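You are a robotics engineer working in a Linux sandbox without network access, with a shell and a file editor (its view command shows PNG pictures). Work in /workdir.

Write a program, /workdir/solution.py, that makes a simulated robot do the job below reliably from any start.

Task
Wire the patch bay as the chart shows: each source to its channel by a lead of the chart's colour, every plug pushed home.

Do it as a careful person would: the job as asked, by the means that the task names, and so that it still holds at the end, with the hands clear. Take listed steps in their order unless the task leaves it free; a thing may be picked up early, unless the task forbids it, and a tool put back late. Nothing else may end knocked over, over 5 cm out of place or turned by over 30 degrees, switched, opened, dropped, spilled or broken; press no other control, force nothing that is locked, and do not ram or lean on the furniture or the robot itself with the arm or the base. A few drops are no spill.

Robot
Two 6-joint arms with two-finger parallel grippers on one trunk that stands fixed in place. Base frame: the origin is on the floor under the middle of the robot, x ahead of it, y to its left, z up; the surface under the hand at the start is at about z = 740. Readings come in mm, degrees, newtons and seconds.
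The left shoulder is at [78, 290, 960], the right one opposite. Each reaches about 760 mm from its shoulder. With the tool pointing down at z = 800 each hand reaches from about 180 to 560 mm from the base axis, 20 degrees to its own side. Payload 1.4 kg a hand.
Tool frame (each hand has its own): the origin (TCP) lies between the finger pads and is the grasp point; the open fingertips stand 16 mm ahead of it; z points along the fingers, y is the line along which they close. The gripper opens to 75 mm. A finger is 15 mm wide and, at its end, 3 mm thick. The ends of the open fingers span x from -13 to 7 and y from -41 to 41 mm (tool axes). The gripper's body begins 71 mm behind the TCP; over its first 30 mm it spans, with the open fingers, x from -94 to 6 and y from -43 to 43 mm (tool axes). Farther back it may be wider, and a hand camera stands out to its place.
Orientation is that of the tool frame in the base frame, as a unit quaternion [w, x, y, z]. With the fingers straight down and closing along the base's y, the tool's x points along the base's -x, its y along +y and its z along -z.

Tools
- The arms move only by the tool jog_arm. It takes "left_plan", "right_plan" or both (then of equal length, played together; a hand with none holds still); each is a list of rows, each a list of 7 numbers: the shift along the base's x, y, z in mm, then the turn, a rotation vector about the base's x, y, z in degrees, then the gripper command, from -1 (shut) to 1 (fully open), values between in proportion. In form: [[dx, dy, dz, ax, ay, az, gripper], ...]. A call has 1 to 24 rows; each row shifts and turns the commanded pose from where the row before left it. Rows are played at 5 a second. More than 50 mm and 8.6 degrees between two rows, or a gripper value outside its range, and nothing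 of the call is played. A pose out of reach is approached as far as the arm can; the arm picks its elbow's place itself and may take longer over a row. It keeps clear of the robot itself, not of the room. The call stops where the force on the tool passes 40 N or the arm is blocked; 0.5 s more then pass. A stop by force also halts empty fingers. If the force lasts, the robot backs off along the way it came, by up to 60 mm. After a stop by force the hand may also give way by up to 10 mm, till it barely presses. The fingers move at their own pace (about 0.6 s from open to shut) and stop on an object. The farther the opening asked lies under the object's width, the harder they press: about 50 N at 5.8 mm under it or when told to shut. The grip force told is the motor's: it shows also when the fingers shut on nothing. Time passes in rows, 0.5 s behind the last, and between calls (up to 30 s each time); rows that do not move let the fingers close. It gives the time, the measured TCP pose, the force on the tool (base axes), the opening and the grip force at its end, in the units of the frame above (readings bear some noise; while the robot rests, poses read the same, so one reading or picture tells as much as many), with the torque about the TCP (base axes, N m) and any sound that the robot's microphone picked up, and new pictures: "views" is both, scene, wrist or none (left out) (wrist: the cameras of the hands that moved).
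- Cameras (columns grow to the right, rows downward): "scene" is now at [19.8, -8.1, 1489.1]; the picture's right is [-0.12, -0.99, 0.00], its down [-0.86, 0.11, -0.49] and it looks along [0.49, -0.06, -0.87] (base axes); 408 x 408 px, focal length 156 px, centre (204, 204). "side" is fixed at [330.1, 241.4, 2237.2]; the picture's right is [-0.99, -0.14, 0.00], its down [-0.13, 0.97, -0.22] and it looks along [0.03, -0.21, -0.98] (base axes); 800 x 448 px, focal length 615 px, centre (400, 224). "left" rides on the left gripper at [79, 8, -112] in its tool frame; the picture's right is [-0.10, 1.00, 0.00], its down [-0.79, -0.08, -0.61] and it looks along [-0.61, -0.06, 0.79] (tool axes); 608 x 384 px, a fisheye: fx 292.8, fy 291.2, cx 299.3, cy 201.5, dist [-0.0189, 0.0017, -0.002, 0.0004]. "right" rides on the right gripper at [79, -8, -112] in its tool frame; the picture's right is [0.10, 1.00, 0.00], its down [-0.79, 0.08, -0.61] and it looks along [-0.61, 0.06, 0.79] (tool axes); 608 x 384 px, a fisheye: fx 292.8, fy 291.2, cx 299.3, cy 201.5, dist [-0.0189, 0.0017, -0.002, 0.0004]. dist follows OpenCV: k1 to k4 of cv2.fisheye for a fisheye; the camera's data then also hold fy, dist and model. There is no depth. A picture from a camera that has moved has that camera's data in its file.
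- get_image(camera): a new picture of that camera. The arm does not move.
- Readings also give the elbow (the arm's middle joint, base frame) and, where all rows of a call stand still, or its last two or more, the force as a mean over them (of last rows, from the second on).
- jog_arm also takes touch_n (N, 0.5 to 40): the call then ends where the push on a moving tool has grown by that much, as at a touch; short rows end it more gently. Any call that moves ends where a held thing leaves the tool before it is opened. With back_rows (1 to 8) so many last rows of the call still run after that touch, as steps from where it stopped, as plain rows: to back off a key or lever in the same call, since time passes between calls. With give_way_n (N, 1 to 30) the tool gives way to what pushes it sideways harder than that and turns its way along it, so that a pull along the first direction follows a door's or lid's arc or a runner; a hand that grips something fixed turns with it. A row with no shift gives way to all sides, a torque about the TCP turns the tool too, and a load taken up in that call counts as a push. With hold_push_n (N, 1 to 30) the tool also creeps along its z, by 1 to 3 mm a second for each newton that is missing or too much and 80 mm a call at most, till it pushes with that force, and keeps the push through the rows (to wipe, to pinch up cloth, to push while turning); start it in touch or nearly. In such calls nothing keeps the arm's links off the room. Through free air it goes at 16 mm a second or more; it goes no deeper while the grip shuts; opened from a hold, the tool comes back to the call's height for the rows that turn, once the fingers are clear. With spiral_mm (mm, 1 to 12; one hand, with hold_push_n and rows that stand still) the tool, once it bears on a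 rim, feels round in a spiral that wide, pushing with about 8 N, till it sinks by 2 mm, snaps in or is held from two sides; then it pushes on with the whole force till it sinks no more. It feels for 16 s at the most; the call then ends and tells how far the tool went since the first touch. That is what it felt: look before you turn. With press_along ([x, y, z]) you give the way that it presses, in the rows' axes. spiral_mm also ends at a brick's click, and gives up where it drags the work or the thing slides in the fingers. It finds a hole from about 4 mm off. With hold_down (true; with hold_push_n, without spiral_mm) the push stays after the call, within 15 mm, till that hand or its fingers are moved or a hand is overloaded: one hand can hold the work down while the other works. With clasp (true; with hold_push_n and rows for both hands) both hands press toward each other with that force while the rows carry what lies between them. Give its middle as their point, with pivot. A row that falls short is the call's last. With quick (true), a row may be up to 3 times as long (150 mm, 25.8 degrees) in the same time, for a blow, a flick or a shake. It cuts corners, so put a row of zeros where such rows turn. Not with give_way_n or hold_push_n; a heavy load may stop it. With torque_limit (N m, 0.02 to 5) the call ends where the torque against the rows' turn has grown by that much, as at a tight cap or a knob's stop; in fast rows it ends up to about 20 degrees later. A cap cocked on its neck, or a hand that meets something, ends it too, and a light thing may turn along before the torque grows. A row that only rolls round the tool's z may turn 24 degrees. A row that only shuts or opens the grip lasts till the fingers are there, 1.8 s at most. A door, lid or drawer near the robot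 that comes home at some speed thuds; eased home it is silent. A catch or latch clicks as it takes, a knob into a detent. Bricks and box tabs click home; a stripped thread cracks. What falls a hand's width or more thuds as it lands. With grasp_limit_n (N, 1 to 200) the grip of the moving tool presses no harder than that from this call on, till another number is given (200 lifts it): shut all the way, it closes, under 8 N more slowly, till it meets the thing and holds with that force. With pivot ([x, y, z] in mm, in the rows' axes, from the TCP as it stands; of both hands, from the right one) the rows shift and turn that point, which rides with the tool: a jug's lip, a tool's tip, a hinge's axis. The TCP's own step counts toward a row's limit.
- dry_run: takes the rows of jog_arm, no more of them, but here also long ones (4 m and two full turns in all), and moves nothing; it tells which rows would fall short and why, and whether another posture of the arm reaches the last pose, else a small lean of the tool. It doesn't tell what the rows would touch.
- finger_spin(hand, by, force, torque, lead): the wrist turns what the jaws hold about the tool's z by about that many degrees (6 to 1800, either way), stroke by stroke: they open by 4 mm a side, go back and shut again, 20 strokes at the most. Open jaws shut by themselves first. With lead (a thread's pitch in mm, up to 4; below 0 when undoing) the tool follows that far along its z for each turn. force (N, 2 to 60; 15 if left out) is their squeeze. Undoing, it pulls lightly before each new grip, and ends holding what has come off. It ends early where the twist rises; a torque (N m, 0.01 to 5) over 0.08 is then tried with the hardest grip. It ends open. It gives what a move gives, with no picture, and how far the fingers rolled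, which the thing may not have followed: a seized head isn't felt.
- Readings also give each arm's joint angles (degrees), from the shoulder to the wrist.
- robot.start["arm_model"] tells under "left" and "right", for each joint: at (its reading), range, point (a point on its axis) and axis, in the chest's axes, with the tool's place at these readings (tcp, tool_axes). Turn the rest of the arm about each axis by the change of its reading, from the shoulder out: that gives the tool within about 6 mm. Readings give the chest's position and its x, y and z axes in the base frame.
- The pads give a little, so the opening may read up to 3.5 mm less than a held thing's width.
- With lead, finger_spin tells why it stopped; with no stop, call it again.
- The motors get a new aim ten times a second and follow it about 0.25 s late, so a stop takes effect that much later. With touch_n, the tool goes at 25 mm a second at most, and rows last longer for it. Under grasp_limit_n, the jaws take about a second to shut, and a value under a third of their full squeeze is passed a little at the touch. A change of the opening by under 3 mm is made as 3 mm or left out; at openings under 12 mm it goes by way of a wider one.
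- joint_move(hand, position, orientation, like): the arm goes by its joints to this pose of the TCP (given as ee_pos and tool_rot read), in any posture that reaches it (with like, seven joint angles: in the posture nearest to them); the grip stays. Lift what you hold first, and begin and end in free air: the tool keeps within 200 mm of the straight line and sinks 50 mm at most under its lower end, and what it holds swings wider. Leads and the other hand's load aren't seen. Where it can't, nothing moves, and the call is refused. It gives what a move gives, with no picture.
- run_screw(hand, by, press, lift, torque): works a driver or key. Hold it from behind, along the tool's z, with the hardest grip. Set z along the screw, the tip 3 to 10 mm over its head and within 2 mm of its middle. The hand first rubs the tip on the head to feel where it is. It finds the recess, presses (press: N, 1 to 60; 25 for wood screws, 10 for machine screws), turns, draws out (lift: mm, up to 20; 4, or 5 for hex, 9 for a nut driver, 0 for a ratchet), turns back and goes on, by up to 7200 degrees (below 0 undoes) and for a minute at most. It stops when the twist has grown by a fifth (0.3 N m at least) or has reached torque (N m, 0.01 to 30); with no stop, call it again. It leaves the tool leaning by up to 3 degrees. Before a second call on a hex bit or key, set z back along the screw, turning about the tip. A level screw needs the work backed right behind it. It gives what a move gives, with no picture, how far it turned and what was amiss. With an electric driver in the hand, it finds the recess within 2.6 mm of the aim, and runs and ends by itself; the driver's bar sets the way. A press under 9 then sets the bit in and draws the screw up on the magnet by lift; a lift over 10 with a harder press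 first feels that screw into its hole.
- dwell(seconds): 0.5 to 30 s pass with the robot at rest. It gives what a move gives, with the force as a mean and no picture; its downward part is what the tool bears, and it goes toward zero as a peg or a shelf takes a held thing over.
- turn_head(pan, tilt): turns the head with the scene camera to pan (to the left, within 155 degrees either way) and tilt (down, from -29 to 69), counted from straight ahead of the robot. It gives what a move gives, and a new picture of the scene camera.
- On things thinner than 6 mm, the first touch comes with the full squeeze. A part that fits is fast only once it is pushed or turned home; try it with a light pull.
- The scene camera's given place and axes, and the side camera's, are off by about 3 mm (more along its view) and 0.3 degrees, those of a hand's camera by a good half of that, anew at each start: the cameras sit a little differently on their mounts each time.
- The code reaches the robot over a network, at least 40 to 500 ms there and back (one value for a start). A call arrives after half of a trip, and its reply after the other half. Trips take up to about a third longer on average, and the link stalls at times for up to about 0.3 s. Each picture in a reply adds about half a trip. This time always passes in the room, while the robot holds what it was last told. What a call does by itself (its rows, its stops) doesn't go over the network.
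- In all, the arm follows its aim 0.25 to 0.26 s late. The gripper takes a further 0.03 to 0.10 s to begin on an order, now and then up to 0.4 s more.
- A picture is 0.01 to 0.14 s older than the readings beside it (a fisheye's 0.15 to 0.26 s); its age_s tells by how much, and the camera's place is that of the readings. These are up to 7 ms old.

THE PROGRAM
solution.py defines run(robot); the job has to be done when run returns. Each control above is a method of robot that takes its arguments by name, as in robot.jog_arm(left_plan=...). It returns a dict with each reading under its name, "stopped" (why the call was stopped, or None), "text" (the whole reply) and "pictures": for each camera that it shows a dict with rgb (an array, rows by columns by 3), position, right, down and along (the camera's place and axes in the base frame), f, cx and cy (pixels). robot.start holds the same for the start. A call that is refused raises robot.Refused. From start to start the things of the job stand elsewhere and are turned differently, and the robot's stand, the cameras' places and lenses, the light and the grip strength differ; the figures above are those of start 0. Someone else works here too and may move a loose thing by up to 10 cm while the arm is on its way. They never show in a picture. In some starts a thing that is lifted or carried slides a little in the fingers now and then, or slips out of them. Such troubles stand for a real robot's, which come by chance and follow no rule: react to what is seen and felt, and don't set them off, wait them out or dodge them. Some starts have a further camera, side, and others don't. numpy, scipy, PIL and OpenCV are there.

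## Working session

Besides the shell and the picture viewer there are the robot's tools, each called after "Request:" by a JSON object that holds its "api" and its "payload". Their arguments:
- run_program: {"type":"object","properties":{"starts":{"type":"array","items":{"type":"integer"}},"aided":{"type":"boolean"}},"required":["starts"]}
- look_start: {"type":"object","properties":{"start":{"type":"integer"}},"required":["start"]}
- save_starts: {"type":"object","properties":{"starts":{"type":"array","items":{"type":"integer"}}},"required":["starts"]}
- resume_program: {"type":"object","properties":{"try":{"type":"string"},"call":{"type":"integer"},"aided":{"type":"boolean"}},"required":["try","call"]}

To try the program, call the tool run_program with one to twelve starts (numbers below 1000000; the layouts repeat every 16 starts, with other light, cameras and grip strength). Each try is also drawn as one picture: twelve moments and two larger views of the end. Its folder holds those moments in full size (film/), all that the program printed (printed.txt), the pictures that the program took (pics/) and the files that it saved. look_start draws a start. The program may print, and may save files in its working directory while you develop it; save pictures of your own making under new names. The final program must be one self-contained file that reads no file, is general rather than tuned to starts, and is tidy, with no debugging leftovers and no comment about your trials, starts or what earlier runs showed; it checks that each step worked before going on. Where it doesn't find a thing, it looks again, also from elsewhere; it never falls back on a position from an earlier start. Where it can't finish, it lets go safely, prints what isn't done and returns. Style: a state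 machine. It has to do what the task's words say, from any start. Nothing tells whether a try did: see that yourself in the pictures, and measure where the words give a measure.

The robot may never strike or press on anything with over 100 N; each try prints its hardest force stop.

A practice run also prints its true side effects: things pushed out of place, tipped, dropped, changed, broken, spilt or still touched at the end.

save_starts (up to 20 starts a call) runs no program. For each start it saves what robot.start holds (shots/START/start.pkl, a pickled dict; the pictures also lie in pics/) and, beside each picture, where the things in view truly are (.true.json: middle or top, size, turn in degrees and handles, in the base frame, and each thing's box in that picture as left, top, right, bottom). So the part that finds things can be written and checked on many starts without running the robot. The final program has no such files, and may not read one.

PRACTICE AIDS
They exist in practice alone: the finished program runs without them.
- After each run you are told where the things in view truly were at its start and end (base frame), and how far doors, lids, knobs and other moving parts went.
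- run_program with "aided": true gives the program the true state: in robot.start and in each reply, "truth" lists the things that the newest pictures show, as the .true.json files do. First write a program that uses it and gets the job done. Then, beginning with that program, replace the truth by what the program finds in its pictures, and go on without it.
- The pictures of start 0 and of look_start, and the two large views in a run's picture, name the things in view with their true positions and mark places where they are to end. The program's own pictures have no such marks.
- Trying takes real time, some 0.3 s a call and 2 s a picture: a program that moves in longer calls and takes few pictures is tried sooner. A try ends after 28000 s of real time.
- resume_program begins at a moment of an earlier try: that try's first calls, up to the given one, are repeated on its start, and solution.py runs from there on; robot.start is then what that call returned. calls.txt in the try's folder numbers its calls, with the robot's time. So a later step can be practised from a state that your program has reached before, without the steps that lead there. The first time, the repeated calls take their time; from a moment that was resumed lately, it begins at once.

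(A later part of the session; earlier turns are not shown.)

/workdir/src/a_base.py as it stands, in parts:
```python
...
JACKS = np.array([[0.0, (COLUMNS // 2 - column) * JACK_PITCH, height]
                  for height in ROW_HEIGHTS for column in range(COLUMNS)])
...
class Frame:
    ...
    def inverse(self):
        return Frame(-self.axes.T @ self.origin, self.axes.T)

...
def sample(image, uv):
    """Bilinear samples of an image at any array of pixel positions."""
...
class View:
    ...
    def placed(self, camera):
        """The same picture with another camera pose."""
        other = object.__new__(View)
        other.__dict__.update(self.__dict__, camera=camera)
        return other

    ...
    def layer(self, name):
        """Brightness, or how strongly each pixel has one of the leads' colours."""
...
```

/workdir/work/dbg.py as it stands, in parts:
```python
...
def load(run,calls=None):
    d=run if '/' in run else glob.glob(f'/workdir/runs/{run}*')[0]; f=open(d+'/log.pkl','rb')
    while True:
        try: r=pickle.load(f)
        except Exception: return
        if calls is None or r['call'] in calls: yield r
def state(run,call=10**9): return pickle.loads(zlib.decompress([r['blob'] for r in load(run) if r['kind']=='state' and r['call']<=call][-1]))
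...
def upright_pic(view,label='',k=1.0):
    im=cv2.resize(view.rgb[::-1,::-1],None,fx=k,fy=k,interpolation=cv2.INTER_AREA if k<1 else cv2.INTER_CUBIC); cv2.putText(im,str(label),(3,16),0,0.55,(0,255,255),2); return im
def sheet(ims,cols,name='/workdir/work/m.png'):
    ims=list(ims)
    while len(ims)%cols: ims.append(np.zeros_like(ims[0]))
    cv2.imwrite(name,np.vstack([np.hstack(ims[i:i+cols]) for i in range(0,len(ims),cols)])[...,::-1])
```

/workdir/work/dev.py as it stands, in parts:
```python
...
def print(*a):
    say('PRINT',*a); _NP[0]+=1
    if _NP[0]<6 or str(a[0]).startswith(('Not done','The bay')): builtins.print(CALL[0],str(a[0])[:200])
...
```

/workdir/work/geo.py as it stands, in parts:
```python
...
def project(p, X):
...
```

```bash
cd /workdir; cat src/k_job.py; cat work/dev.py work/mk.py work/ed.py work/dbg.py work/pics.py
```

```text
# ---------------------------------------------------------------------------
# The job, as a state machine
# ---------------------------------------------------------------------------

State = enum.Enum("State", "FIND_BAY READ_CHART SEARCH PLAN PICK CARRY SHIFT ENTER SEAT CHECK REGRIP INSPECT RECOVER FINISH")


class Job(Planner):
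    """Each state is a method that does one step, checks it and names the next state."""

    HANDLING = (State.PICK, State.CARRY, State.SHIFT, State.ENTER, State.SEAT, State.CHECK, State.REGRIP)
    MOST_SETBACKS = 70
    MOST_TRIES = 9                  # moves toward one jack
    # Places in the bay's frame from which the table is searched: first these, then those of the next row.
    SEARCH_POINTS = (((-110, -80), (-130, -320), (20, -340), (170, -340), (-110, 110), (-130, 320), (20, 340), (170, 340)),
                     ((-60, -440), (100, -450), (260, -320), (-170, -180), (-170, 200), (-60, 480), (100, 480), (260, 340)))

    def __init__(self, robot):
        super().__init__(robot)
        self.state = State.FIND_BAY
        self.failed_state = None
        self.setbacks = 0
        self.counts = collections.Counter()
        self.current = None         # the move that is under way
        self.shifting = False
        self.mates = {}             # where the free plug of a lead in a jack is expected
        self.arm = self.right
        self.jack = None            # the jack that is being worked on

    def run(self):
        while self.state is not State.FINISH:
            try:
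                self.state = getattr(self, self.state.name.lower() + "_state")()
            except (Setback, self.arm.robot.Refused) as setback:
                print(f"{self.state.name}: {setback}")
                self.setbacks += 1
                if self.state is not State.RECOVER:
                    self.failed_state = self.state
                self.state = State.RECOVER if self.setbacks < self.MOST_SETBACKS else State.FINISH
        self.finish()

    def again(self, *what):
        """Count one more try at something."""
        self.counts[what] += 1
        return self.counts[what]

    # -- getting to know the place

    def find_bay_state(self):
        if self.again("bay") > 4:
            return State.FINISH
        self.find_bay()
        self.calibrate()
        return State.READ_CHART

    def read_chart_state(self):
        if self.again("chart") > 3:
            return State.FINISH
        readings = []
        for view in self.chart_views():
            chart = read_chart(view, self.bay)
            if chart is not None and chart in readings:
                self.chart = chart
                return State.SEARCH
            readings.append(chart)
        raise Setback("no two pictures of the chart gave the same reading")

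    def all_found(self):
        return all(sum(len(lead.plugs) == 2 for lead in self.loose(colour)) >= self.wanted(colour) for colour in COLOURS)

    def search_state(self):
        """Look over the table, and again at every plug that was seen without its fellow."""
        turn_by = (0, 35, -35)[(self.again("search") - 1) % 3]
        for points in self.SEARCH_POINTS:
            for x, y in points:
                if self.all_found():
                    break
                self.survey(self.bay([x, y, 0]), yaw=turn_by)
            for lead in sorted(self.leads, key=lambda lead: -lead.plugs[0].quality):
                for yaw in (turn_by, turn_by + 40):
                    if lead in self.leads and lead.jack is None and len(lead.plugs) == 1 and not self.all_found():
                        self.survey(lead.plugs[0].boot - 25 * lead.plugs[0].axis, yaw=yaw)
        if self.table is None:
            self.note_table()
        return State.PLAN

    def find_mate(self, jack, expected):
        """Find the free plug of the lead that is in a jack: a plug of its colour that wasn't lying there before."""
        colour, anchor = self.filled[jack], jack_plug(self.bay, jack, self.filled[jack])
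        self.leads = [lead for lead in self.leads if lead.jack != jack]
        before = list(self.leads)
        lane = [self.bay([self.LANE, JACKS[jack, 1] + y, 0]) for y in (0, 200, -200)]
        lane.sort(key=lambda point: np.linalg.norm(point - expected))
        for yaw, point in [(0, expected), (35, expected), (-35, expected)] + list(itertools.product((0, 35, -35), lane)):
            self.survey(point, self.arm if yaw == 0 else None, yaw)
            found = []
            for lead in self.leads:
                for plug in lead.plugs:
                    if (lead.jack is None and lead.colour == colour and plug.gap(anchor) < CORD_LENGTH + 50
                            and not any(old.has(plug) and len(old.plugs) + (old.jack is not None) == 2 for old in before)):
                        doubt = np.linalg.norm(plug.centre - expected) / 100 + 4 * (1 - plug.quality) + 2 * (len(lead.plugs) - 1)
                        found.append((doubt, lead, plug))
            doubt, lead, plug = cheapest(found, (np.inf, None, None))
            if doubt < (2.2 if point is expected else 4.5):
                self.leads = [old for old in self.leads if old is not lead] + [self.half_plugged(jack, plug)]
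                return True
        return False

    # -- choosing

    def wire_of(self, jack):
        return next(wire for wire in self.chart if jack in wire[:2])

    def plan_state(self):
        for wire in self.wires_left:
            if wire.channel in self.filled and not any(lead.jack == wire.channel for lead in self.leads):
                expected = self.mates.get(wire.channel, self.bay([self.LANE, JACKS[wire.channel, 1], 0]))
                if not self.find_mate(wire.channel, expected) and self.again("mate", wire) > 1:
                    self.dropped.add(wire)
                return State.PLAN
        move = self.next_move()
        if move is None:
            return State.INSPECT
        if self.again("move", move.jack) > self.MOST_TRIES or not move.takers:
            self.dropped.add(self.wire_of(move.jack))
            return State.PLAN
        if not move.lead.plugs:
            self.again("move", move.jack)
            return State.SEARCH
        self.shifting, self.failed_state = move.hold is None, None
        self.current = move._replace(hold=self.hold_for_shift(move.lead, move.takers)) if self.shifting else move
        if np.isinf(self.current.hold.cost):
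            self.forget(move.lead)
            return State.PLAN
        self.arm, self.jack = self.current.hold.arm, move.jack
        return State.PICK

    def forget(self, lead, point=None):
        """Drop what is known of a lead, and look for it where it was or near a point."""
        self.leads = [other for other in self.leads if other is not lead]
        self.look_for(lead.jack, lead.plug_points.mean(0) if point is None else point)

    def look_for(self, channel, point):
        """Look near a point for a loose lead, or note to look there for the free plug of the lead in a channel."""
        if channel in self.filled:
            self.mates[channel] = point
            return
        for yaw in (0, 35):
            self.survey(point, yaw=yaw)
            if self.all_found():
                break

    # -- moving a plug

    def pick_state(self):
        lead, (_, arm, plug, grip) = self.current.lead, self.current.hold
        raised = nearness(Lead(plug.colour, [plug], lead.cord).plug_points, self.surroundings(plug), 9) > 0
        self.pick(arm, plug, grip, raised)
        self.leads = [other for other in self.leads if other is not lead]
        return State.SHIFT if self.shifting else State.CARRY

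    def carry_state(self):
        arm, move = self.arm, self.current
        end = self.over_jack(arm.held, move.jack)
        if move.lead.jack is None:
            self.carry(arm, move.lead.points.mean(0), move.landing.tip)
            self.lay(arm, move.landing, end, look=True)
            self.mates[move.jack] = move.landing.centre
        else:
            self.bring(arm, end, look=True)
        return State.ENTER

    def shift_state(self):
        """Lay the held lead down where an arm that reaches its jack can take it well."""
        arm, lead = self.arm, self.current.lead
        _, laid = self.best_spot(arm, arm.held, self.spots(lead, self.current.takers))
        if laid is None:
            raise Setback("there is no place to lay the lead")
        above = pose_for(arm.held, laid.plugs[0]).nudged(45 * UP)
        if lead.jack is None:
            start = lead.points.mean(0) if self.failed_state is None else arm.pose(arm.held.boot)
            self.carry(arm, start, laid.plugs[1].tip)
            self.lay(arm, laid.plugs[1], above, rest=0)
        else:
            self.bring(arm, above, rest=0)
        self.put_down(arm, laid.plugs[0])
        if lead.jack is None:
            self.survey(laid.plug_points.mean(0))
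        self.forget(lead, laid.plugs[0].centre)
        return State.PLAN

    # -- plugging in

    def enter_state(self):
        self.enter(self.arm, self.jack)
        return State.SEAT

    def seat_state(self):
        self.seat(self.arm, self.jack)
        return State.CHECK

    def view_jack(self, arm, jack, aside=0.0):
        """Look at a jack from over it, or from so far to one side."""
        pose = self.over_jack(PLUGGING_GRIPS[0].held("red"), jack)
        further = pose.nudged(self.bay.axes @ [-10, aside, 15])
        self.travel(arm, further if arm.room(further) > 0 else pose, look=True, opening=23.0)
        self.see_bay(arm, anew=True)

    def check_state(self):
        """Let go, and see from above whether the plug is home; if it stays hidden, go by what the hand saw."""
        arm, jack, wire = self.arm, self.jack, self.wire_of(self.jack)
        depth = None
        if arm.held is not None:
            self.release(arm)
            self.see_bay(arm, anew=True)
            depth = self.depth_seen(arm.view, jack, wire.colour)
        for aside in (0, -45, 45):
            if not depth:
                self.view_jack(arm, jack, aside)
                depth = self.depth_seen(arm.view, jack, wire.colour)
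                if depth == 0:
                    self.filled.pop(jack, None)
                    print(f"CHECK: {jack_name(jack)} is empty")
                    self.look_for(wire.channel, self.bay([-80, JACKS[jack, 1], 0]))
                    return State.PLAN
        self.filled[jack], self.depths[jack] = wire.colour, depth or self.depths[jack]
        barred = jack - COLUMNS in self.filled
        if self.depths[jack] < self.HOME_DEPTH and not barred and self.again("seat", jack) <= 3:
            return State.REGRIP
        return State.PLAN

    def regrip_state(self):
        self.regrip(self.arm, self.jack, self.filled[self.jack], self.depths[self.jack])
        return State.SEAT

    def inspect_state(self):
        """Look at all the plugs once more, and go back to any that doesn't seem to be home."""
        if self.again("inspect") > 4:
            return State.FINISH
        readings = collections.defaultdict(list)
        for column in range(0, COLUMNS, 2):
            for arm in self.takers(column)[:1]:
                self.view_jack(arm, column)
                for jack, colour in self.filled.items():
                    depth = self.depth_seen(arm.view, jack, colour) if abs(jack % COLUMNS - column) <= 3 else None
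                    if depth is not None:
                        readings[jack].append(depth)
        for jack, depths in readings.items():
            if len(depths) > 1 and sorted(depths)[len(depths) // 2] < self.HOME_DEPTH and self.takers(jack):
                self.depths[jack] = float(np.median(depths))
                if self.again("revisit", jack) <= 2:
                    self.arm, self.jack = self.takers(jack)[0], jack
                    return State.CHECK
        return State.FINISH

    # -- setbacks and the end

    def recover_state(self):
        """Get the hands free of whatever they bear on, and go on from what is true now."""
        arm, failed = self.arm, self.failed_state
        if failed not in self.HANDLING:
            return failed
        arm.relax()
        if self.holder is not None:
            self.let_go_bay()
        if failed in (State.SEAT, State.CHECK, State.REGRIP):
            self.release(arm)
            return State.CHECK
        move, holding = self.current, arm.held is not None and arm.width > 9
        self.failures.append(move.hold)
        if holding and failed is State.ENTER:
            back = -self.bay.axes[:, 0]
            arm.follow(arm.pose.nudged(25 * back), arm.pose.nudged(30 * back + 50 * UP), speed=15)
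            if self.again("enter", move.jack) % 2:
                arm.move(self.over_jack(arm.held, move.jack), look=True)
                return State.ENTER
        if holding and failed is not State.SHIFT:
            return State.SHIFT
        if holding and self.again("drop", self.counts["move", move.jack], move.jack) <= 2:
            self.drop_gently(arm)
        where = arm.pose(move.hold.grip.held("red").boot) * [1, 1, 0] + TABLE_Z * UP
        arm.held = None
        arm.grip(max(arm.opening, 26.0))
        arm.follow(arm.pose.nudged(max(TABLE_Z + 120 - arm.pose.origin[2], 0) * UP), speed=20, rest=0)
        self.forget(move.lead, None if failed is State.PICK else where)
        return State.PLAN

    def drop_gently(self, arm):
        """Lower the held plug to the table in the lane, and let go."""
        y = self.bay.inverse(arm.pose.origin)[1]
        for yaw in sorted(range(-180, 180, 20), key=lambda yaw: abs(wrap(yaw - yaw_of(arm.pose.axes @ arm.held.axis)))):
            spot = Plug(arm.held.colour, self.bay([self.LANE, y, PLUG_RADIUS]), heading(yaw))
            pose = pose_for(arm.held, spot)
            if arm.room(pose) > 0 and self.hand_clearance(pose) > 6:
                return self.put_down(arm, spot)

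    def finish(self):
        """Leave both hands clear, and tell what isn't done."""
        for arm in self.arms:
            try:
                arm.relax()
                if arm.held is not None and arm.width > 9:
                    self.drop_gently(arm)
                self.step_aside(arm)
            except (Setback, arm.robot.Refused) as setback:
                print(f"FINISH: {setback}")
        faults = [] if self.chart else ["the bay and its chart couldn't be read"]
        for wire in self.chart:
            for jack in wire[:2]:
                if jack not in self.filled:
                    faults.append(f"{jack_name(jack)} lacks its {wire.colour} plug")
                elif self.depths[jack] < self.HOME_DEPTH:
                    faults.append(f"the plug in {jack_name(jack)} isn't home")
        print("Not done: " + "; ".join(faults) if faults else "The bay is wired as the chart shows.")


def run(robot):
    Job(robot).run()

# ===== development harness =====
import pickle,time,sys,types,base64,zlib,traceback,builtins
np.set_printoptions(precision=1,suppress=True,linewidth=220)
_F=open('out.txt','w'); LOG=[]; CALL=[0]; NOW=[0.0]; _LF=open('log.pkl','wb')
_T0=time.time()
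def say(*a): _F.write('[%d %.0fs] '%(CALL[0],NOW[0])+' '.join(map(str,a))+'\n'); _F.flush()
_NP=[0]
def print(*a):
    say('PRINT',*a); _NP[0]+=1
    if _NP[0]<6 or str(a[0]).startswith(('Not done','The bay')): builtins.print(CALL[0],str(a[0])[:200])
_m=types.ModuleType('sol'); sys.modules['sol']=_m
def _pack(v):
    d=dict(v.__dict__); d['rgb']=cv2.imencode('.jpg',v.rgb,[cv2.IMWRITE_JPEG_QUALITY,97,cv2.IMWRITE_JPEG_SAMPLING_FACTOR,cv2.IMWRITE_JPEG_SAMPLING_FACTOR_444])[1].tobytes()
    d['layers']={'clear':cv2.imencode('.png',v.layers['clear'].astype(np.uint8))[1].tobytes()}; return d
def _unpack(v,d):
    v.__dict__.update(d); v.rgb=cv2.imdecode(np.frombuffer(d['rgb'],np.uint8),1); v.layers={'clear':cv2.imdecode(np.frombuffer(d['layers']['clear'],np.uint8),0).astype(np.float32)}
View.__getstate__=_pack; View.__setstate__=_unpack
Arm.__getstate__=lambda s:{k:v for k,v in s.__dict__.items() if k!='robot'}
for _k,_v in list(globals().items()):
    if isinstance(_v,type) and (_v.__module__==__name__ or _k in('State','Wire','Hold','Move')): _v.__module__='sol'; setattr(_m,_k,_v)
def record(kind,**k): pickle.dump(dict(k,kind=kind,call=CALL[0],t=NOW[0]),_LF); _LF.flush()
_take=Arm.take; _send=Arm.send; SENDER=[None]
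def send(s,*a): SENDER[0]=s; return _send(s,*a)
Arm.send=send
def take(s,reply):
    aim=s.aim; _take(s,reply)
    if s is not SENDER[0]: return
    CALL[0]+=1; NOW[0]=reply['t']
    who=[f.name for f in traceback.extract_stack()[:-1] if f.name not in ('play','run','<module>','take','wrapped','send','_run_code','_run_module_as_main')][-4:]
    F=reply.get(s.hand+'_mean force',reply[s.hand+'_wrist_force'])
    extra=[l for l in reply['text'].split('\n') if l.split(':')[0] not in reply or 'sound' in l or 'reach' in l]
    pic=s.hand in reply['pictures']
    say(' ',s.hand[0],'/'.join(who),s.pose.origin,angles_of(s.pose.axes),'lag',aim-s.reading,'F',F,'w',s.width,'PIC'*pic,reply['stopped'] or '',extra or '')
    record('call',hand=s.hand,who=who,aim=aim,reading=s.reading,pose=s.pose,F=F,width=s.width,view=s.view if pic else None,mount=s.mount,truth=reply.get('truth'))
Arm.take=take
def snapshot(obj): record('state',blob=zlib.compress(pickle.dumps(obj)))

def _wrap(cls,name,f):
    old=getattr(cls,name)
    def wrapped(self,*a,**k):
        r=old(self,*a,**k); f(self,r,*a); return r
    setattr(cls,name,wrapped)
def hs(p):
    q=p.moved(PLUGGING_GRIPS[0].tool); return '%s pitch %.1f yaw %.1f q %.2f'%(q.centre,np.degrees(np.arcsin(q.axis[2])),q.yaw,p.quality)
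def ls(l): return l.colour[0]+('' if l.jack is None else '@%d'%l.jack)+'/'.join('(%d,%d,%d)'%(*p.centre[:2],p.yaw) for p in l.plugs)
_wrap(Fitter,'tip_place',lambda s,r,arm,j:say('TIP',j,r,'held',hs(arm.held),'dir',100*(s.seen_bay.axes.T@arm.pose.axes@arm.held.axis)[1:],'bay',s.seen_bay([0,0,50]),'%.1f'%yaw_of(s.seen_bay.axes[:,0])))
_wrap(Fitter,'pick',lambda s,r,arm,p,g,*a:say('PICKED',p.colour,p.centre,round(p.yaw),(g.tilt,g.roll,g.swing),'w',arm.width,hs(arm.held)))
_wrap(Fitter,'depth_seen',lambda s,r,v,j,c:say('DEPTH',j,r))
_wrap(Cell,'note',lambda s,r,v:say('LEADS',' '.join(map(ls,s.leads))))

def jn(j): return 'UL'[j//9]+str(j%9+1)
def bp(s,p): return '(%d,%d,%d)'%(*s.bay.inverse(p.centre)[:2],wrap(p.yaw-yaw_of(s.bay.axes[:,0])))
def _state(name):
    old=getattr(Job,name)
    def wrapped(s):
        if name in('plan_state','enter_state','check_state','inspect_state','recover_state','search_state'): snapshot(s)
        t=time.process_time(); say('STATE',name); r=old(s)
        if name=='plan_state' and r is State.PICK:
            m=s.current; h=m.hold
            say('MOVE',jn(m.jack),h.arm.hand,m.lead.colour,'SHIFT'*s.shifting,'from',bp(s,h.plug),'grip',(h.grip.tilt,h.grip.roll,h.grip.swing),'cost %.1f'%h.cost,'land '+bp(s,m.landing) if m.landing else '','cpu %.1f'%(time.process_time()-t))
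        if name=='read_chart_state': say('CHART',s.chart,s.bay.origin,yaw_of(s.bay.axes[:,0]))
        return r
    setattr(Job,name,wrapped)
for _n in [n for n in dir(Job) if n.endswith('_state')]: _state(_n)
_wrap(Job,'find_mate',lambda s,r,j,e:say('MATE',jn(j),r,'expected',s.bay.inverse(e)[:2],[bp(s,l.plugs[0]) for l in s.leads if l.jack==j]))
def run(robot):
    try:
        if 'RESUME' in globals():
            job=pickle.loads(zlib.decompress(base64.b64decode(RESUME)))
            for a in job.arms: a.robot=robot
        else: job=Job(robot)
        job.run(); say('END bay',job.bay.origin,job.seen_bay.origin,'setbacks',job.setbacks,'real',time.time()-_T0,'cpu',time.process_time(),time.ctime(_T0)); snapshot(job)
    except Exception: say('CRASH',traceback.format_exc()[-1500:]); builtins.print('CRASH')
import sys,pickle,glob,base64
s=''.join(open(f).read() for f in sorted(glob.glob('/workdir/src/[a-y]_*.py')))
s+=open('/workdir/work/dev.py').read()
for f in sys.argv[1:]:
    if ':' in f:
        name,call=f.split(':'); g={}; exec(open('/workdir/work/dbg.py').read(),g)
        r=[r for r in g['load'](name) if r['kind']=='state' and r['call']<=int(call)][-1]; print('resume at call',r['call'])
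        s+='\nRESUME=%r\nCALL[0]=%d\n'%(base64.b64encode(r['blob']),r['call'])
    else: s+=open(f).read()
open('/workdir/solution.py','w').write(s); print('built',len(s))
def sub(f,a,b,n=1):
    s=open(f).read(); assert s.count(a)>=1,(f,a); open(f,'w').write(s.replace(a,b,n))
def between(f,a,b,new):
    s=open(f).read(); i=s.index(a); j=s.index(b,i) if b else len(s); open(f,'w').write(s[:i]+new+s[j:])
A,B,C,D,E_,F,G,H,I,J,K=['/workdir/src/'+n+'.py' for n in 'a_base b_arm c_plug d_bay e_table f_chart g_grip h_cell i_fitter j_plan k_job'.split()]
import sys,pickle,glob,time,types,zlib,os
src=''.join(open(f).read() for f in sorted(glob.glob('/workdir/src/[a-y]_*.py')))
exec(compile(src,'sol','exec'))
np.set_printoptions(precision=2,suppress=True,linewidth=200)
_m=types.ModuleType('sol'); sys.modules['sol']=_m; _m.__dict__.update(globals())
def _unpack(v,d):
    v.__dict__.update(d); v.rgb=cv2.imdecode(np.frombuffer(d['rgb'],np.uint8),1); v.layers={'clear':cv2.imdecode(np.frombuffer(d['layers']['clear'],np.uint8),0).astype(np.float32)}
View.__setstate__=_unpack
def load(run,calls=None):
    d=run if '/' in run else glob.glob(f'/workdir/runs/{run}*')[0]; f=open(d+'/log.pkl','rb')
    while True:
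        try: r=pickle.load(f)
        except Exception: return
        if calls is None or r['call'] in calls: yield r
def state(run,call=10**9): return pickle.loads(zlib.decompress([r['blob'] for r in load(run) if r['kind']=='state' and r['call']<=call][-1]))
def qmat(q): return Rotation.from_quat([q[1],q[2],q[3],q[0]]).as_matrix()
def draw(view,plug,size=50,k=5,label=None):
    uv,n,w=plug_edges(view,plug.centre,plug.axis,14); c=np.round(view.project(plug.centre)).astype(int)
    big=cv2.copyMakeBorder(view.rgb,200,200,200,200,0); c=np.clip(c,-100,[700,480])
    im=cv2.resize(big[200+c[1]-size:200+c[1]+size,200+c[0]-size:200+c[0]+size],None,fx=k,fy=k,interpolation=cv2.INTER_CUBIC)
    im=(255*(im/255.)**0.7).astype(np.uint8)
    pin,_=outline(view.camera.origin,plug.centre,plug.axis,(17,47),(3.2,3.2),6)
    for p,ww in list(zip(uv,w))+[(p,-1) for p in view.project(pin)]:
        if ww: cv2.circle(im,tuple(np.round((p-c+size+0.5)*k-0.5).astype(int).tolist()),1,(0,255,0) if ww>0 else (255,0,255),-1)
    im=im[::-1,::-1].copy()
    if label: cv2.putText(im,label,(3,14),0,0.5,(0,255,255),1)
    return im
def upright_pic(view,label='',k=1.0):
    im=cv2.resize(view.rgb[::-1,::-1],None,fx=k,fy=k,interpolation=cv2.INTER_AREA if k<1 else cv2.INTER_CUBIC); cv2.putText(im,str(label),(3,16),0,0.55,(0,255,255),2); return im
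def sheet(ims,cols,name='/workdir/work/m.png'):
    ims=list(ims)
    while len(ims)%cols: ims.append(np.zeros_like(ims[0]))
    cv2.imwrite(name,np.vstack([np.hstack(ims[i:i+cols]) for i in range(0,len(ims),cols)])[...,::-1])
exec(open('/workdir/work/dbg.py').read())
# run cols scale calls...
C=set()
for a in sys.argv[4:]: C|=set(range(int(a.split('-')[0]),int(a.split('-')[-1])+1))
sheet([upright_pic(r['view'],'%d %s %s'%(r['call'],r['hand'][0],r['who'][-2:][0]),float(sys.argv[3])) for r in load(sys.argv[1],C) if r['kind']=='call' and r['view'] is not None],int(sys.argv[2]))
```

```bash
cd /workdir; ls runs | tail -8; ls runs/019*0 | head -20; cat work/t47.py; cat work/t45.py; cat work/t37.py; ls shots | head -40
```

```text
015_start11
016_start0
016_start3
017_start3
018_start3
019_start0
019_start11
019_start3
calls.txt
film
film.png
log.pkl
out.txt
pics
printed.txt
solution.py
exec(open('/workdir/work/dbg.py').read())
J=state('019_start3',30)
for a in J.arms: a.offsets=np.zeros(6)
held=PLUGGING_GRIPS[0].held('red')
def rolled(bay,jack,depth,roll):
    p=jack_plug(bay,jack,'red',depth); return pose_for(held,p).nudged(0,roll*bay.axes[:,0],p.centre)
for bx,by,yaw in ((445,-190,0),(500,-190,0),(470,-90,0),(445,0,0),(500,0,0),(470,-90,6),(470,-90,-6)):
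    bay=Frame([bx,by,740],turn([0,0,yaw])); print('bay',bx,by,yaw)
    for arm in (J.left,J.right):
        for roll in (-50,0,50):
            print('  ',arm.hand[0],'%3d'%roll,' '.join('%4d'%min(arm.room(rolled(bay,j,d,roll)) for d in (-22,30)) for j in range(9,18)))
print(rolled(bay,9,0,50)([0,0,-100])-rolled(bay,9,0,50).origin)
exec(open('/workdir/work/t37.py').read().split("if __name__")[0])
ims=[]
for s in range(14):
    c=mk(s); im=plot(c,'start %d bay %d %d'%(s,*c.bay.origin[:2])); 
    for a in c.arms:
        p=np.round(c.bay.inverse(a.chain.points[0])[[1,0]]*-0.5+[280,110]).astype(int)
    ims.append(im)
sheet(ims,3)
exec(open('/workdir/work/dbg.py').read())
CH=[Wire(0,10,'red'),Wire(1,12,'red'),Wire(2,9,'red'),Wire(3,14,'blue'),Wire(4,11,'blue'),Wire(5,16,'blue'),Wire(6,13,'yellow'),Wire(7,17,'yellow'),Wire(8,15,'yellow')]
_m.TableTop=type('TableTop',(),{})
def mk(s):
    run=glob.glob(f'/workdir/runs/01[01]_start{s}')[0]; o=state(run); c=object.__new__(Planner); c.__dict__.update(o.__dict__)
    c.left.fellow,c.right.fellow=c.right,c.left; c.chart=CH; c.dropped=set(); c.failures=[]; c.reaches={}; c.filled={}
    c.leads=[Lead(col,[Plug(col,*p,0.9) for p in ps],cord) for col,ps,cord in pickle.load(open(f'/workdir/work/leads{s}.pkl','rb'))]
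    c.leads=[l for l in c.leads if len(l.plugs)==2 or len(l.cord)>12]
    c.note_table(); return c
def jn(j): return 'UL'[j//9]+str(j%9+1)
def plot(c,lab):
    im=np.full((230,540,3),235,np.uint8); P=lambda p:np.round(c.bay.inverse(p)[...,[1,0]]*-0.5+[280,110]).astype(np.int32)
    cv2.fillPoly(im,[P(c.bay([(0,214,0),(110,214,0),(110,-214,0),(0,-214,0)]))],(120,120,120))
    h=c.table.points[c.table.vertices]; cv2.polylines(im,[P(np.c_[h,0*h[:,0]])],True,(180,180,180))
    for l in c.leads+c.loops:
        col=dict(red=(220,0,0),blue=(0,60,255),yellow=(200,160,0))[l.colour]; cv2.polylines(im,[P(l.cord)],False,col,1,cv2.LINE_AA)
        for p in l.plugs: cv2.line(im,P(p.centre-17*p.axis).tolist(),P(p.centre+17*p.axis).tolist(),col,5); cv2.line(im,P(p.centre).tolist(),P(p.tip).tolist(),(0,0,0),1)
    cv2.putText(im,lab,(150,20),0,0.5,(0,0,0),1); return im
if __name__=='__main__':
 ims=[]
 for s in map(int,sys.argv[1:]):
  c=mk(s); out=[]; t=time.time(); first=plot(c,'start %d'%s)
  print(s,c.bay.origin,' '.join(jn(j)+''.join(a.hand[0] for a in c.takers(j)) for j in range(18)))
  for n in range(30):
    m=c.next_move()
    if m is None: break
    if not m.lead.plugs:
        out.append('unknown '+m.lead.colour); c.filled[m.jack]=m.lead.colour; c.leads.append(c.half_plugged(m.jack,m.landing)); continue
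    loc='(%d,%d)'%tuple(c.bay.inverse(m.lead.plugs[0].centre)[:2])
    if m.hold is None:
        h=c.hold_for_shift(m.lead,m.takers)
        if h.grip is None or not np.isfinite(h.cost): out.append('STUCK'+loc); break
        cost,laid=c.best_spot(h.arm,h.grip.held('red'),c.spots(m.lead,m.takers)); c.leads.remove(m.lead); c.leads.append(laid)
        out.append('shift %s%s %s(%d,%d,%d) c%.1f->(%d,%d,%d)'%(m.lead.colour[0],loc,h.arm.hand[0],h.grip.tilt,h.grip.roll,h.grip.swing,h.cost,*c.bay.inverse(laid.plugs[0].centre)[:2],laid.plugs[0].yaw))
    else:
        c.leads.remove(m.lead); c.filled[m.jack]=m.lead.colour
        if m.landing: c.leads.append(c.half_plugged(m.jack,m.landing))
        out.append('%s%s%s c%.1f'%(jn(m.jack),m.hold.arm.hand[0],loc+'->%d'%c.bay.inverse(m.landing.centre)[1] if m.landing else '',m.cost))
    if len(sys.argv)==2: ims.append(plot(c,out[-1]))
  print('   %.0fs'%(time.time()-t),' | '.join(out)); ims.append(first)
 sheet(ims,3)
0
1
10
11
12
13
14
15
2
3
4
5
6
7
8
9
```

View /workdir/start0/pics/000_side.png

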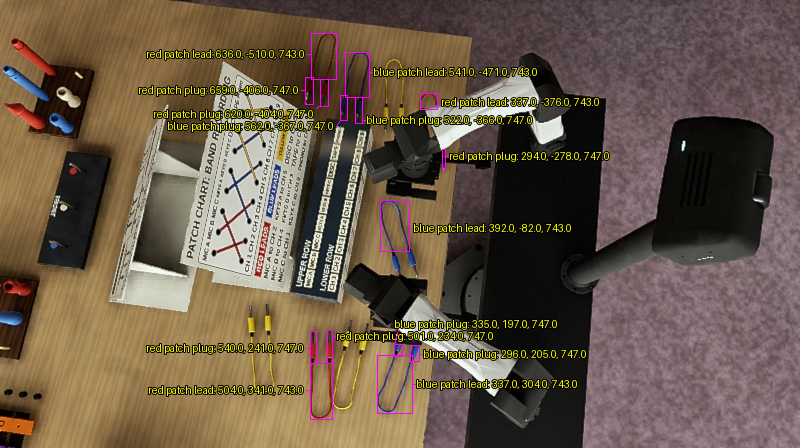

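```bash
cd /workdir; for s in 0 3 11; do echo == $s; grep -E "MOVE L|MATE" runs/019_start$s/out.txt | cut -c1-130 | head -24; done; grep -B1 "blocked" runs/019_start0/out.txt | grep -v PRINT | cut -c1-260 | head -12
```

```text
== 0
[23 84s] MOVE L6 right blue  from (-142,72,116) grip (42.0, 0, 0) cost 0.0 land (-135,115,72) cpu 1.2
[54 175s] MATE L6 True expected [-135.  116.] ['(-111,35,106)']
[54 175s] MOVE L4 right red  from (155,-325,89) grip (42.0, -7, -20) cost 1.6 land (-135,204,72) cpu 0.8
[67 206s] MOVE L4 right red  from (155,-319,86) grip (42.0, -14, -10) cost 2.4 land (-135,204,72) cpu 0.9
[89 271s] MOVE L4 right red  from (-55,43,12) grip (42.0, 0, 0) cost 0.0 land (-135,204,72) cpu 0.8
[119 358s] MATE L4 True expected [-135.  204.] ['(-112,119,89)']
[187 544s] MOVE L2 right red  from (-132,-197,105) grip (42.0, 0, -20) cost 1.2 land (-125,-102,-88) cpu 0.7
[215 625s] MATE L2 True expected [-125. -103.] ['(-129,-15,-82)']
[215 625s] MOVE L8 left blue SHIFT from (-152,282,-100) grip (20, 0, 0.0) cost 1.9 land (-134,-291,-72) cpu 1.6
[243 714s] MATE L4 True expected [-112.   128.1] ['(-34,176,97)']
[257 756s] MATE L4 True expected [-125.  180.] ['(-88,153,101)']
[282 823s] MOVE L1 left red  from (11,325,-84) grip (42.0, 0, 0) cost 0.0 land (-134,336,72) cpu 0.6
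[335 966s] MATE L1 True expected [-135.  336.] ['(-134,322,65)']
[343 990s] MATE L2 True expected [-128.5  -24.4] ['(-101,33,-80)']
[343 990s] MOVE L8 right blue  from (-153,209,63) grip (42.0, 0, 0) cost 0.0 land (-134,-291,-72) cpu 0.6
[499 1602s] MATE L2 True expected [-100.   25.] ['(-62,0,-62)']
[511 1631s] MATE L2 True expected [-58.6  -7.6] ['(-66,8,-55)']
[525 1666s] MATE L2 True expected [-61.1   0.9] ['(-66,9,-55)']
[536 1693s] MATE L2 True expected [-61.5   2.2] ['(-64,9,-58)']
[550 1734s] MATE L2 True expected [-100.  240.] ['(-21,151,13)']
[551 1740s] MATE L2 True expected [-13.3 154. ] ['(-45,115,-168)']
[552 1744s] MATE L2 True expected [-54.8 114. ] ['(-68,76,-24)']
[560 1770s] MATE L2 True expected [-60.   72.6] ['(-63,93,-22)']
[560 1770s] MOVE L9 right yellow  from (-11,-277,105) grip (42.0, 0, -20) cost 2.0 land (-135,-271,-60) cpu 0.4
== 3
[22 80s] MOVE L6 right blue  from (-112,88,82) grip (42.0, 0, 0) cost 0.0 land (-135,50,60) cpu 1.3
[51 159s] MATE L6 True expected [-135.   51.] ['(-135,72,67)']
[51 159s] MOVE L4 right red  from (-117,-158,82) grip (42.0, 0, 0) cost 0.0 land (-124,-191,-87) cpu 0.8
[79 236s] MATE L4 True expected [-125. -191.] ['(-135,-110,-78)']
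[104 299s] MOVE L3 left blue  from (-109,271,-101) grip (42.0, 0, 10) cost 0.3 land (-135,-6,-60) cpu 0.7
[134 383s] MATE L3 True expected [-135.   -7.] ['(-142,-30,-53)']
[134 383s] MOVE L1 left red  from (60,295,-85) grip (42.0, 0, 0) cost 0.0 land (-135,270,60) cpu 0.6
[165 467s] MATE L1 True expected [-135.  271.] ['(-102,256,96)']
[191 531s] MOVE L2 right red  from (138,-314,79) grip (42.0, -7, -10) cost 0.6 land (-134,36,-60) cpu 0.5
[222 620s] MATE L2 True expected [-135.   37.] ['(-131,4,-44)']
[276 756s] MOVE L5 left yellow  from (-53,257,-97) grip (42.0, 0, 0) cost 0.0 land (-125,234,88) cpu 0.4
[306 839s] MATE L5 True expected [-125.  235.] ['(-145,164,81)']
[313 860s] MATE L3 True expected [-137.1  -37.3] ['(-128,1,-106)']
[321 882s] MATE L3 True expected [-131.2   -6.8] ['(-117,-11,-112)']
[327 898s] MATE L3 True expected [-121.1  -19.9] ['(-122,-17,-107)']
[334 919s] MATE L3 True expected [-125.5  -26.2] ['(-127,1,-105)']
[342 941s] MATE L3 True expected [-130.4   -7.6] ['(-117,-12,-111)']
[357 978s] MATE L3 True expected [-125.  -90.] ['(-116,-70,-91)']
[412 1116s] MATE L3 True expected [-100.  270.] ['(-48,112,-28)']
[412 1116s] MOVE L8 right blue  from (-84,181,-8) grip (42.0, 0, 0) cost 3.0 land (-134,-227,-60) cpu 0.5
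[422 1145s] MOVE L8 right blue  from (23,-278,99) grip (42.0, 0, -10) cost 0.5 land (-134,-227,-60) cpu 0.3
[450 1221s] MOVE L8 right blue  from (-101,-348,-22) grip (42.0, 0, 0) cost 0.0 land (-134,-227,-60) cpu 0.3
[475 1288s] MOVE L8 right blue  from (-117,-319,-34) grip (42.0, 0, 0) cost 0.0 land (-134,-227,-60) cpu 0.3
[500 1354s] MOVE L8 right blue  from (-185,-137,56) grip (42.0, 0, 10) cost 0.5 land (-134,-227,-60) cpu 0.4
== 11
[26 92s] MOVE L6 right blue  from (-105,34,110) grip (42.0, 0, 0) cost 0.0 land (-135,-139,-60) cpu 1.3
[55 171s] MATE L6 True expected [-135. -139.] ['(-146,-183,-73)']
[55 171s] MOVE L3 left blue  from (-121,177,-94) grip (42.0, 0, 0) cost 0.0 land (-134,-7,-60) cpu 0.8
[85 256s] MATE L3 True expected [-135.   -7.] ['(-126,-13,-73)']
[85 256s] MOVE L1 right red SHIFT from (246,-289,115) grip (20, -30, -20.0) cost 9.0 land (-135,271,60) cpu 1.7
[99 291s] MOVE L1 right red SHIFT from (255,-290,111) grip (20, -30, -20.0) cost 10.9 land (-135,271,60) cpu 1.8
[113 325s] MOVE L1 right red SHIFT from (252,-288,109) grip (35, -30, -30.0) cost 14.3 land (-135,271,60) cpu 1.9
[126 358s] MOVE L1 right red SHIFT from (258,-289,106) grip (20, -30, -20.0) cost 16.3 land (-135,271,60) cpu 1.8
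[140 394s] MOVE L1 right red SHIFT from (266,-294,105) grip (35, -30, -40.0) cost 18.4 land (-135,271,60) cpu 1.8
[154 428s] MOVE L1 right red SHIFT from (257,-288,103) grip (35, -30, -30.0) cost 18.4 land (-135,271,60) cpu 1.8
[168 465s] MOVE L1 right red SHIFT from (266,-295,102) grip (20, -30, -20.0) cost 19.9 land (-135,271,60) cpu 1.8
[182 500s] MOVE L1 right red SHIFT from (258,-286,102) grip (35, -30, -30.0) cost 21.3 land (-135,271,60) cpu 1.7
[195 533s] MOVE L1 right red SHIFT from (265,-290,101) grip (20, -30, -20.0) cost 22.8 land (-135,271,60) cpu 1.9
[209 568s] MOVE L2 right red  from (-68,-212,78) grip (42.0, 0, -10) cost 0.3 land (-135,292,72) cpu 0.6
[241 658s] MATE L2 True expected [-135.  292.] ['(-125,320,60)']
[266 721s] MOVE L4 left red  from (35,305,-85) grip (42.0, 0, 0) cost 0.0 land (-125,279,88) cpu 0.4
[295 798s] MATE L4 True expected [-125.  279.] ['(-136,223,64)']
[322 867s] MOVE L5 left yellow  from (102,330,-75) grip (42.0, 0, 0) cost 0.0 land (-125,235,88) cpu 0.3
[358 970s] MATE L5 True expected [-125.  235.] ['(-166,156,87)']
[370 998s] MATE L3 True expected [-124.2  -22.3] ['(-115,-19,-81)']
[395 1062s] MATE L3 True expected [-100.  270.] ['(-163,144,98)']
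[405 1094s] MATE L6 True expected [-143.9 -191.8] ['(-180,-55,-67)']
[426 1141s] MATE L6 True expected [-100.   90.] ['(-88,72,-54)']
[580 1833s] TIP 17 [34.1  1.  -0.4] held [-3.8 -0.2 -0.5] pitch 1.1 yaw -0.1 q 0.81 dir [0.7 1. ] bay [474.1 -86.8 795.3] -3.3
[581 1836s]   r seat_state/seat/press [ 438.  -262.9  786.1] [-1.8 41.3  0.2] lag [ -1.5  -1.5  -8.  -25.2   3.6  -0.9] F [-0.8, 1.8, -1.2] w 12.2 PIC stopped in row 11 (right hand): the arm was blocked; the commanded pose is now the measured one 
--
[608 1908s] TIP 7 [33.8  0.5 -0.1] held [ 2.7 -0.3 -1.3] pitch 2.2 yaw -0.5 q 0.76 dir [0.3 0.9] bay [474.  -87.1 794.6] -3.2
[609 1911s]   r seat_state/seat/press [ 434.5 -218.9  822.7] [-1.4 39.6 -0.2] lag [ -1.6  -1.1  -6.3 -27.    6.3  -0.1] F [-1.2, 1.6, 1.3] w 12.2 PIC stopped in row 10 (right hand): the arm was blocked; the commanded pose is now the measured one 
--
[680 2099s] TIP 8 [29.3  0.7  0. ] held [ 4.5 -0.5 -1.6] pitch 1.5 yaw -0.8 q 0.69 dir [0.5 0.3] bay [474.4 -86.4 795. ] -3.2
[681 2102s]   r seat_state/seat/press [ 429.6 -262.4  823.3] [-1.6 41.2  0.6] lag [ -1.1  -1.6  -6.9 -25.9   3.2  -0.6] F [0.0, 0.6, -0.4] w 12.2 PIC stopped in row 11 (right hand): the arm was blocked; the commanded pose is now the measured one 
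--
[750 2290s] TIP 6 [31.4 -0.2  0. ] held [ 2.6 -0.3  5. ] pitch 4.2 yaw -0.5 q 0.59 dir [-1.1 -0.1] bay [474.2 -88.4 793.7] -3.3
[751 2293s]   r seat_state/seat/press [ 435.2 -174.9  818.2] [-1.9 37.  -0.9] lag [ -2.7  -0.9  -7.  -26.6   8.6   0. ] F [-0.2, 1.5, -0.5] w 12.2 PIC stopped in row 10 (right hand): the arm was blocked; the commanded pose is now the measured one 
```

```bash
cd /workdir; python3 work/pics.py 019_start0 2 1.0 302 354 360 773
```

```text
(no output)
```

View /workdir/work/m.png

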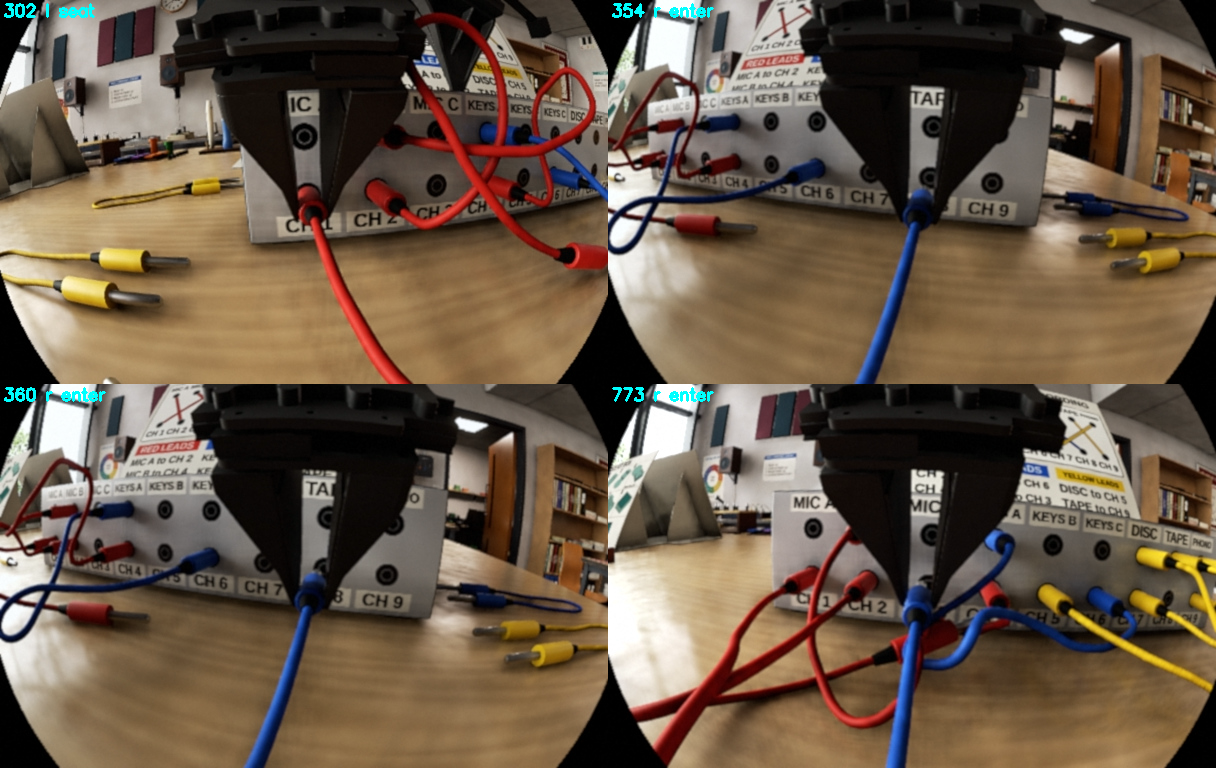

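```bash
cd /workdir; cat > work/t48.py <<'E'
exec(open('/workdir/work/dbg.py').read())
r=[r for r in load('019_start0',{354}) if r['kind']=='call'][0]
v=r['view'].placed(r['mount']); g=v.layer('grey'); print(r['width'])
for z in (16,8,0,-8,-15,-25,-35,-45,-55):
    ys=np.arange(-50,50,0.25); s=sample(g,v.project([(7,y,z) for y in ys])); d=ys[s<48]
    print(z, (d.min(),d.max()) if len(d) else None)
ims=[upright_pic(v,k=2.5)[0:700,400:1150]]
r=[r for r in load('019_start0',{302}) if r['kind']=='call'][0]
ims.append((255*(upright_pic(r['view'],k=5)[0:700,1950:2700]/255.)**0.5).astype(np.uint8))
ims[0]=(255*(ims[0]/255.)**0.5).astype(np.uint8)
sheet(ims,2)
E
python3 work/t48.py
```

```text
12.4
16 (np.float64(-50.0), np.float64(5.0))
8 (np.float64(-50.0), np.float64(49.75))
0 (np.float64(-11.5), np.float64(10.5))
-8 (np.float64(-39.5), np.float64(48.75))
-15 (np.float64(-14.25), np.float64(13.75))
-25 (np.float64(-33.5), np.float64(49.5))
-35 (np.float64(-22.25), np.float64(21.75))
-45 (np.float64(-26.5), np.float64(26.0))
-55 (np.float64(-50.0), np.float64(30.25))
```

View /workdir/work/m.png

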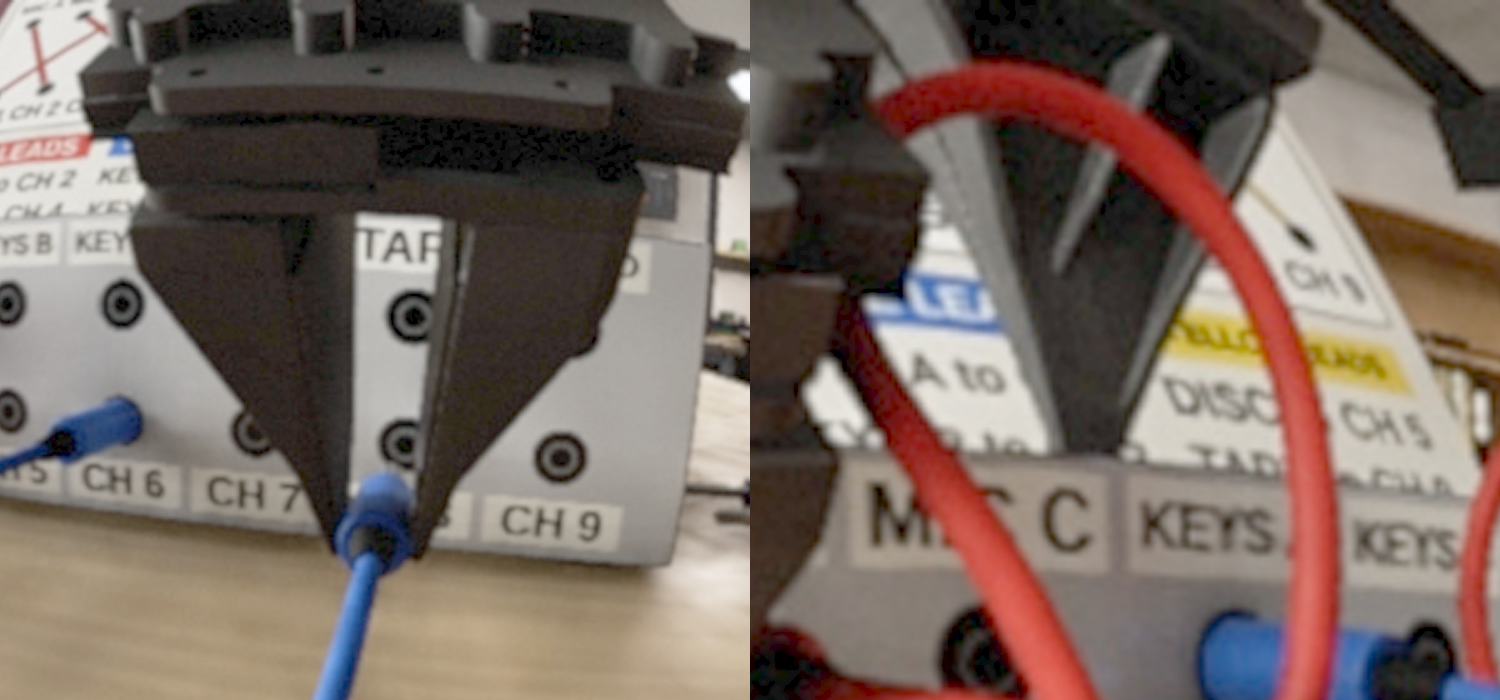

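```bash
cd /workdir; cat > work/t49.py <<'E'
exec(open('/workdir/work/dbg.py').read())
import re
for run in ('019_start0','019_start3','019_start11'):
    txt=open('/workdir/runs/'+run+'/out.txt').read().split('\n')
    for r in load(run):
        if r['kind']!='state': continue
        J=pickle.loads(zlib.decompress(r['blob']))
        if J.state.name!='ENTER' or J.current.landing is None: continue
        m=J.current; p=m.hold.plug; o=[q for q in m.lead.plugs if q is not p]
        if not o: continue
        side=np.cross(p.axis,o[0].centre-p.centre)[2]
        land=J.bay.inverse(m.landing.centre)-JACKS[m.jack]*[0,1,0]
        got=[l for l in txt if 'MATE' in l and int(l[1:].split()[0])>r['call']][:1]
        if not got: continue
        g=re.findall(r"\((-?\d+),(-?\d+),(-?\d+)\)",got[0])
        print(run[4:],r['call'],'L%d'%(m.jack-8),m.hold.arm.hand,'mate side %d'%side,'land',land[:2].round(),got[0].split()[3],[(int(a),int(int(b)-JACKS[m.jack,1]),int(c)) for a,b,c in g])
E
python3 work/t49.py
```

```text
start0 34 L6 right mate side -39 land [-135.  160.] L6 [(-111, 79, 106)]
start0 78 L4 right mate side -38 land [-135.  160.] L4 [(-112, 75, 89)]
start0 196 L2 right mate side 40 land [-125. -235.] L2 [(-129, -147, -82)]
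start0 293 L1 left mate side 39 land [-135.  160.] L1 [(-134, 146, 65)]
start0 569 L9 right mate side 39 land [-135.  -95.] L9 [(-104, -73, -99)]
start0 628 L7 left mate side 38 land [-135.   95.] L7 [(-148, 198, 79)]
start0 700 L5 left mate side 39 land [-125.  235.] L5 [(-123, 198, 67)]
start0 771 L3 right mate side 38 land [-135.  160.] L3 [(-125, 155, 59)]
start0 777 L3 right mate side 38 land [-135.  160.] L3 [(-125, 155, 59)]
start3 32 L6 right mate side 40 land [-135.   95.] L6 [(-135, 116, 67)]
start3 60 L4 right mate side 39 land [-125. -235.] L4 [(-135, -154, -78)]
start3 115 L3 left mate side -38 land [-135.  -95.] L3 [(-142, -118, -53)]
start3 144 L1 left mate side -40 land [-135.   95.] L1 [(-102, 80, 96)]
start3 201 L2 right mate side -40 land [-135.  -95.] L2 [(-131, -128, -44)]
start3 285 L5 left mate side 42 land [-125.  235.] L5 [(-145, 164, 81)]
start3 433 L8 right mate side -39 land [-135.  -95.] L5 [(-83, 236, -32)]
start3 437 L8 right mate side -39 land [-135.  -95.] L5 [(-83, 236, -32)]
start3 458 L8 right mate side 155 land [-135.  -95.] L5 [(-83, 236, -32)]
start3 462 L8 right mate side 155 land [-135.  -95.] L5 [(-83, 236, -32)]
start3 508 L8 right mate side -156 land [-135.  -95.] L5 [(-83, 236, -32)]
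start3 512 L8 right mate side -156 land [-135.  -95.] L5 [(-83, 236, -32)]
start3 533 L8 right mate side -160 land [-135.  -95.] L5 [(-83, 236, -32)]
start3 537 L8 right mate side -160 land [-135.  -95.] L5 [(-83, 236, -32)]
start3 557 L8 right mate side -88 land [-135.  -95.] L5 [(-83, 236, -32)]
start3 561 L8 right mate side -88 land [-135.  -95.] L5 [(-83, 236, -32)]
start3 636 L9 right mate side -38 land [-135.  -95.] L5 [(-83, 280, -32)]
start3 640 L9 right mate side -38 land [-135.  -95.] L5 [(-83, 280, -32)]
start3 661 L9 right mate side -44 land [-135.  -95.] L5 [(-83, 280, -32)]
start3 665 L9 right mate side -44 land [-135.  -95.] L5 [(-83, 280, -32)]
start11 36 L6 right mate side -39 land [-135.  -95.] L6 [(-146, -139, -73)]
start11 65 L3 left mate side 39 land [-135.  -95.] L3 [(-126, -101, -73)]
start11 220 L2 right mate side 39 land [-135.  160.] L2 [(-125, 188, 60)]
start11 276 L4 left mate side 40 land [-125.  235.] L4 [(-136, 179, 64)]
start11 333 L5 left mate side 39 land [-125.  235.] L5 [(-166, 156, 87)]
```

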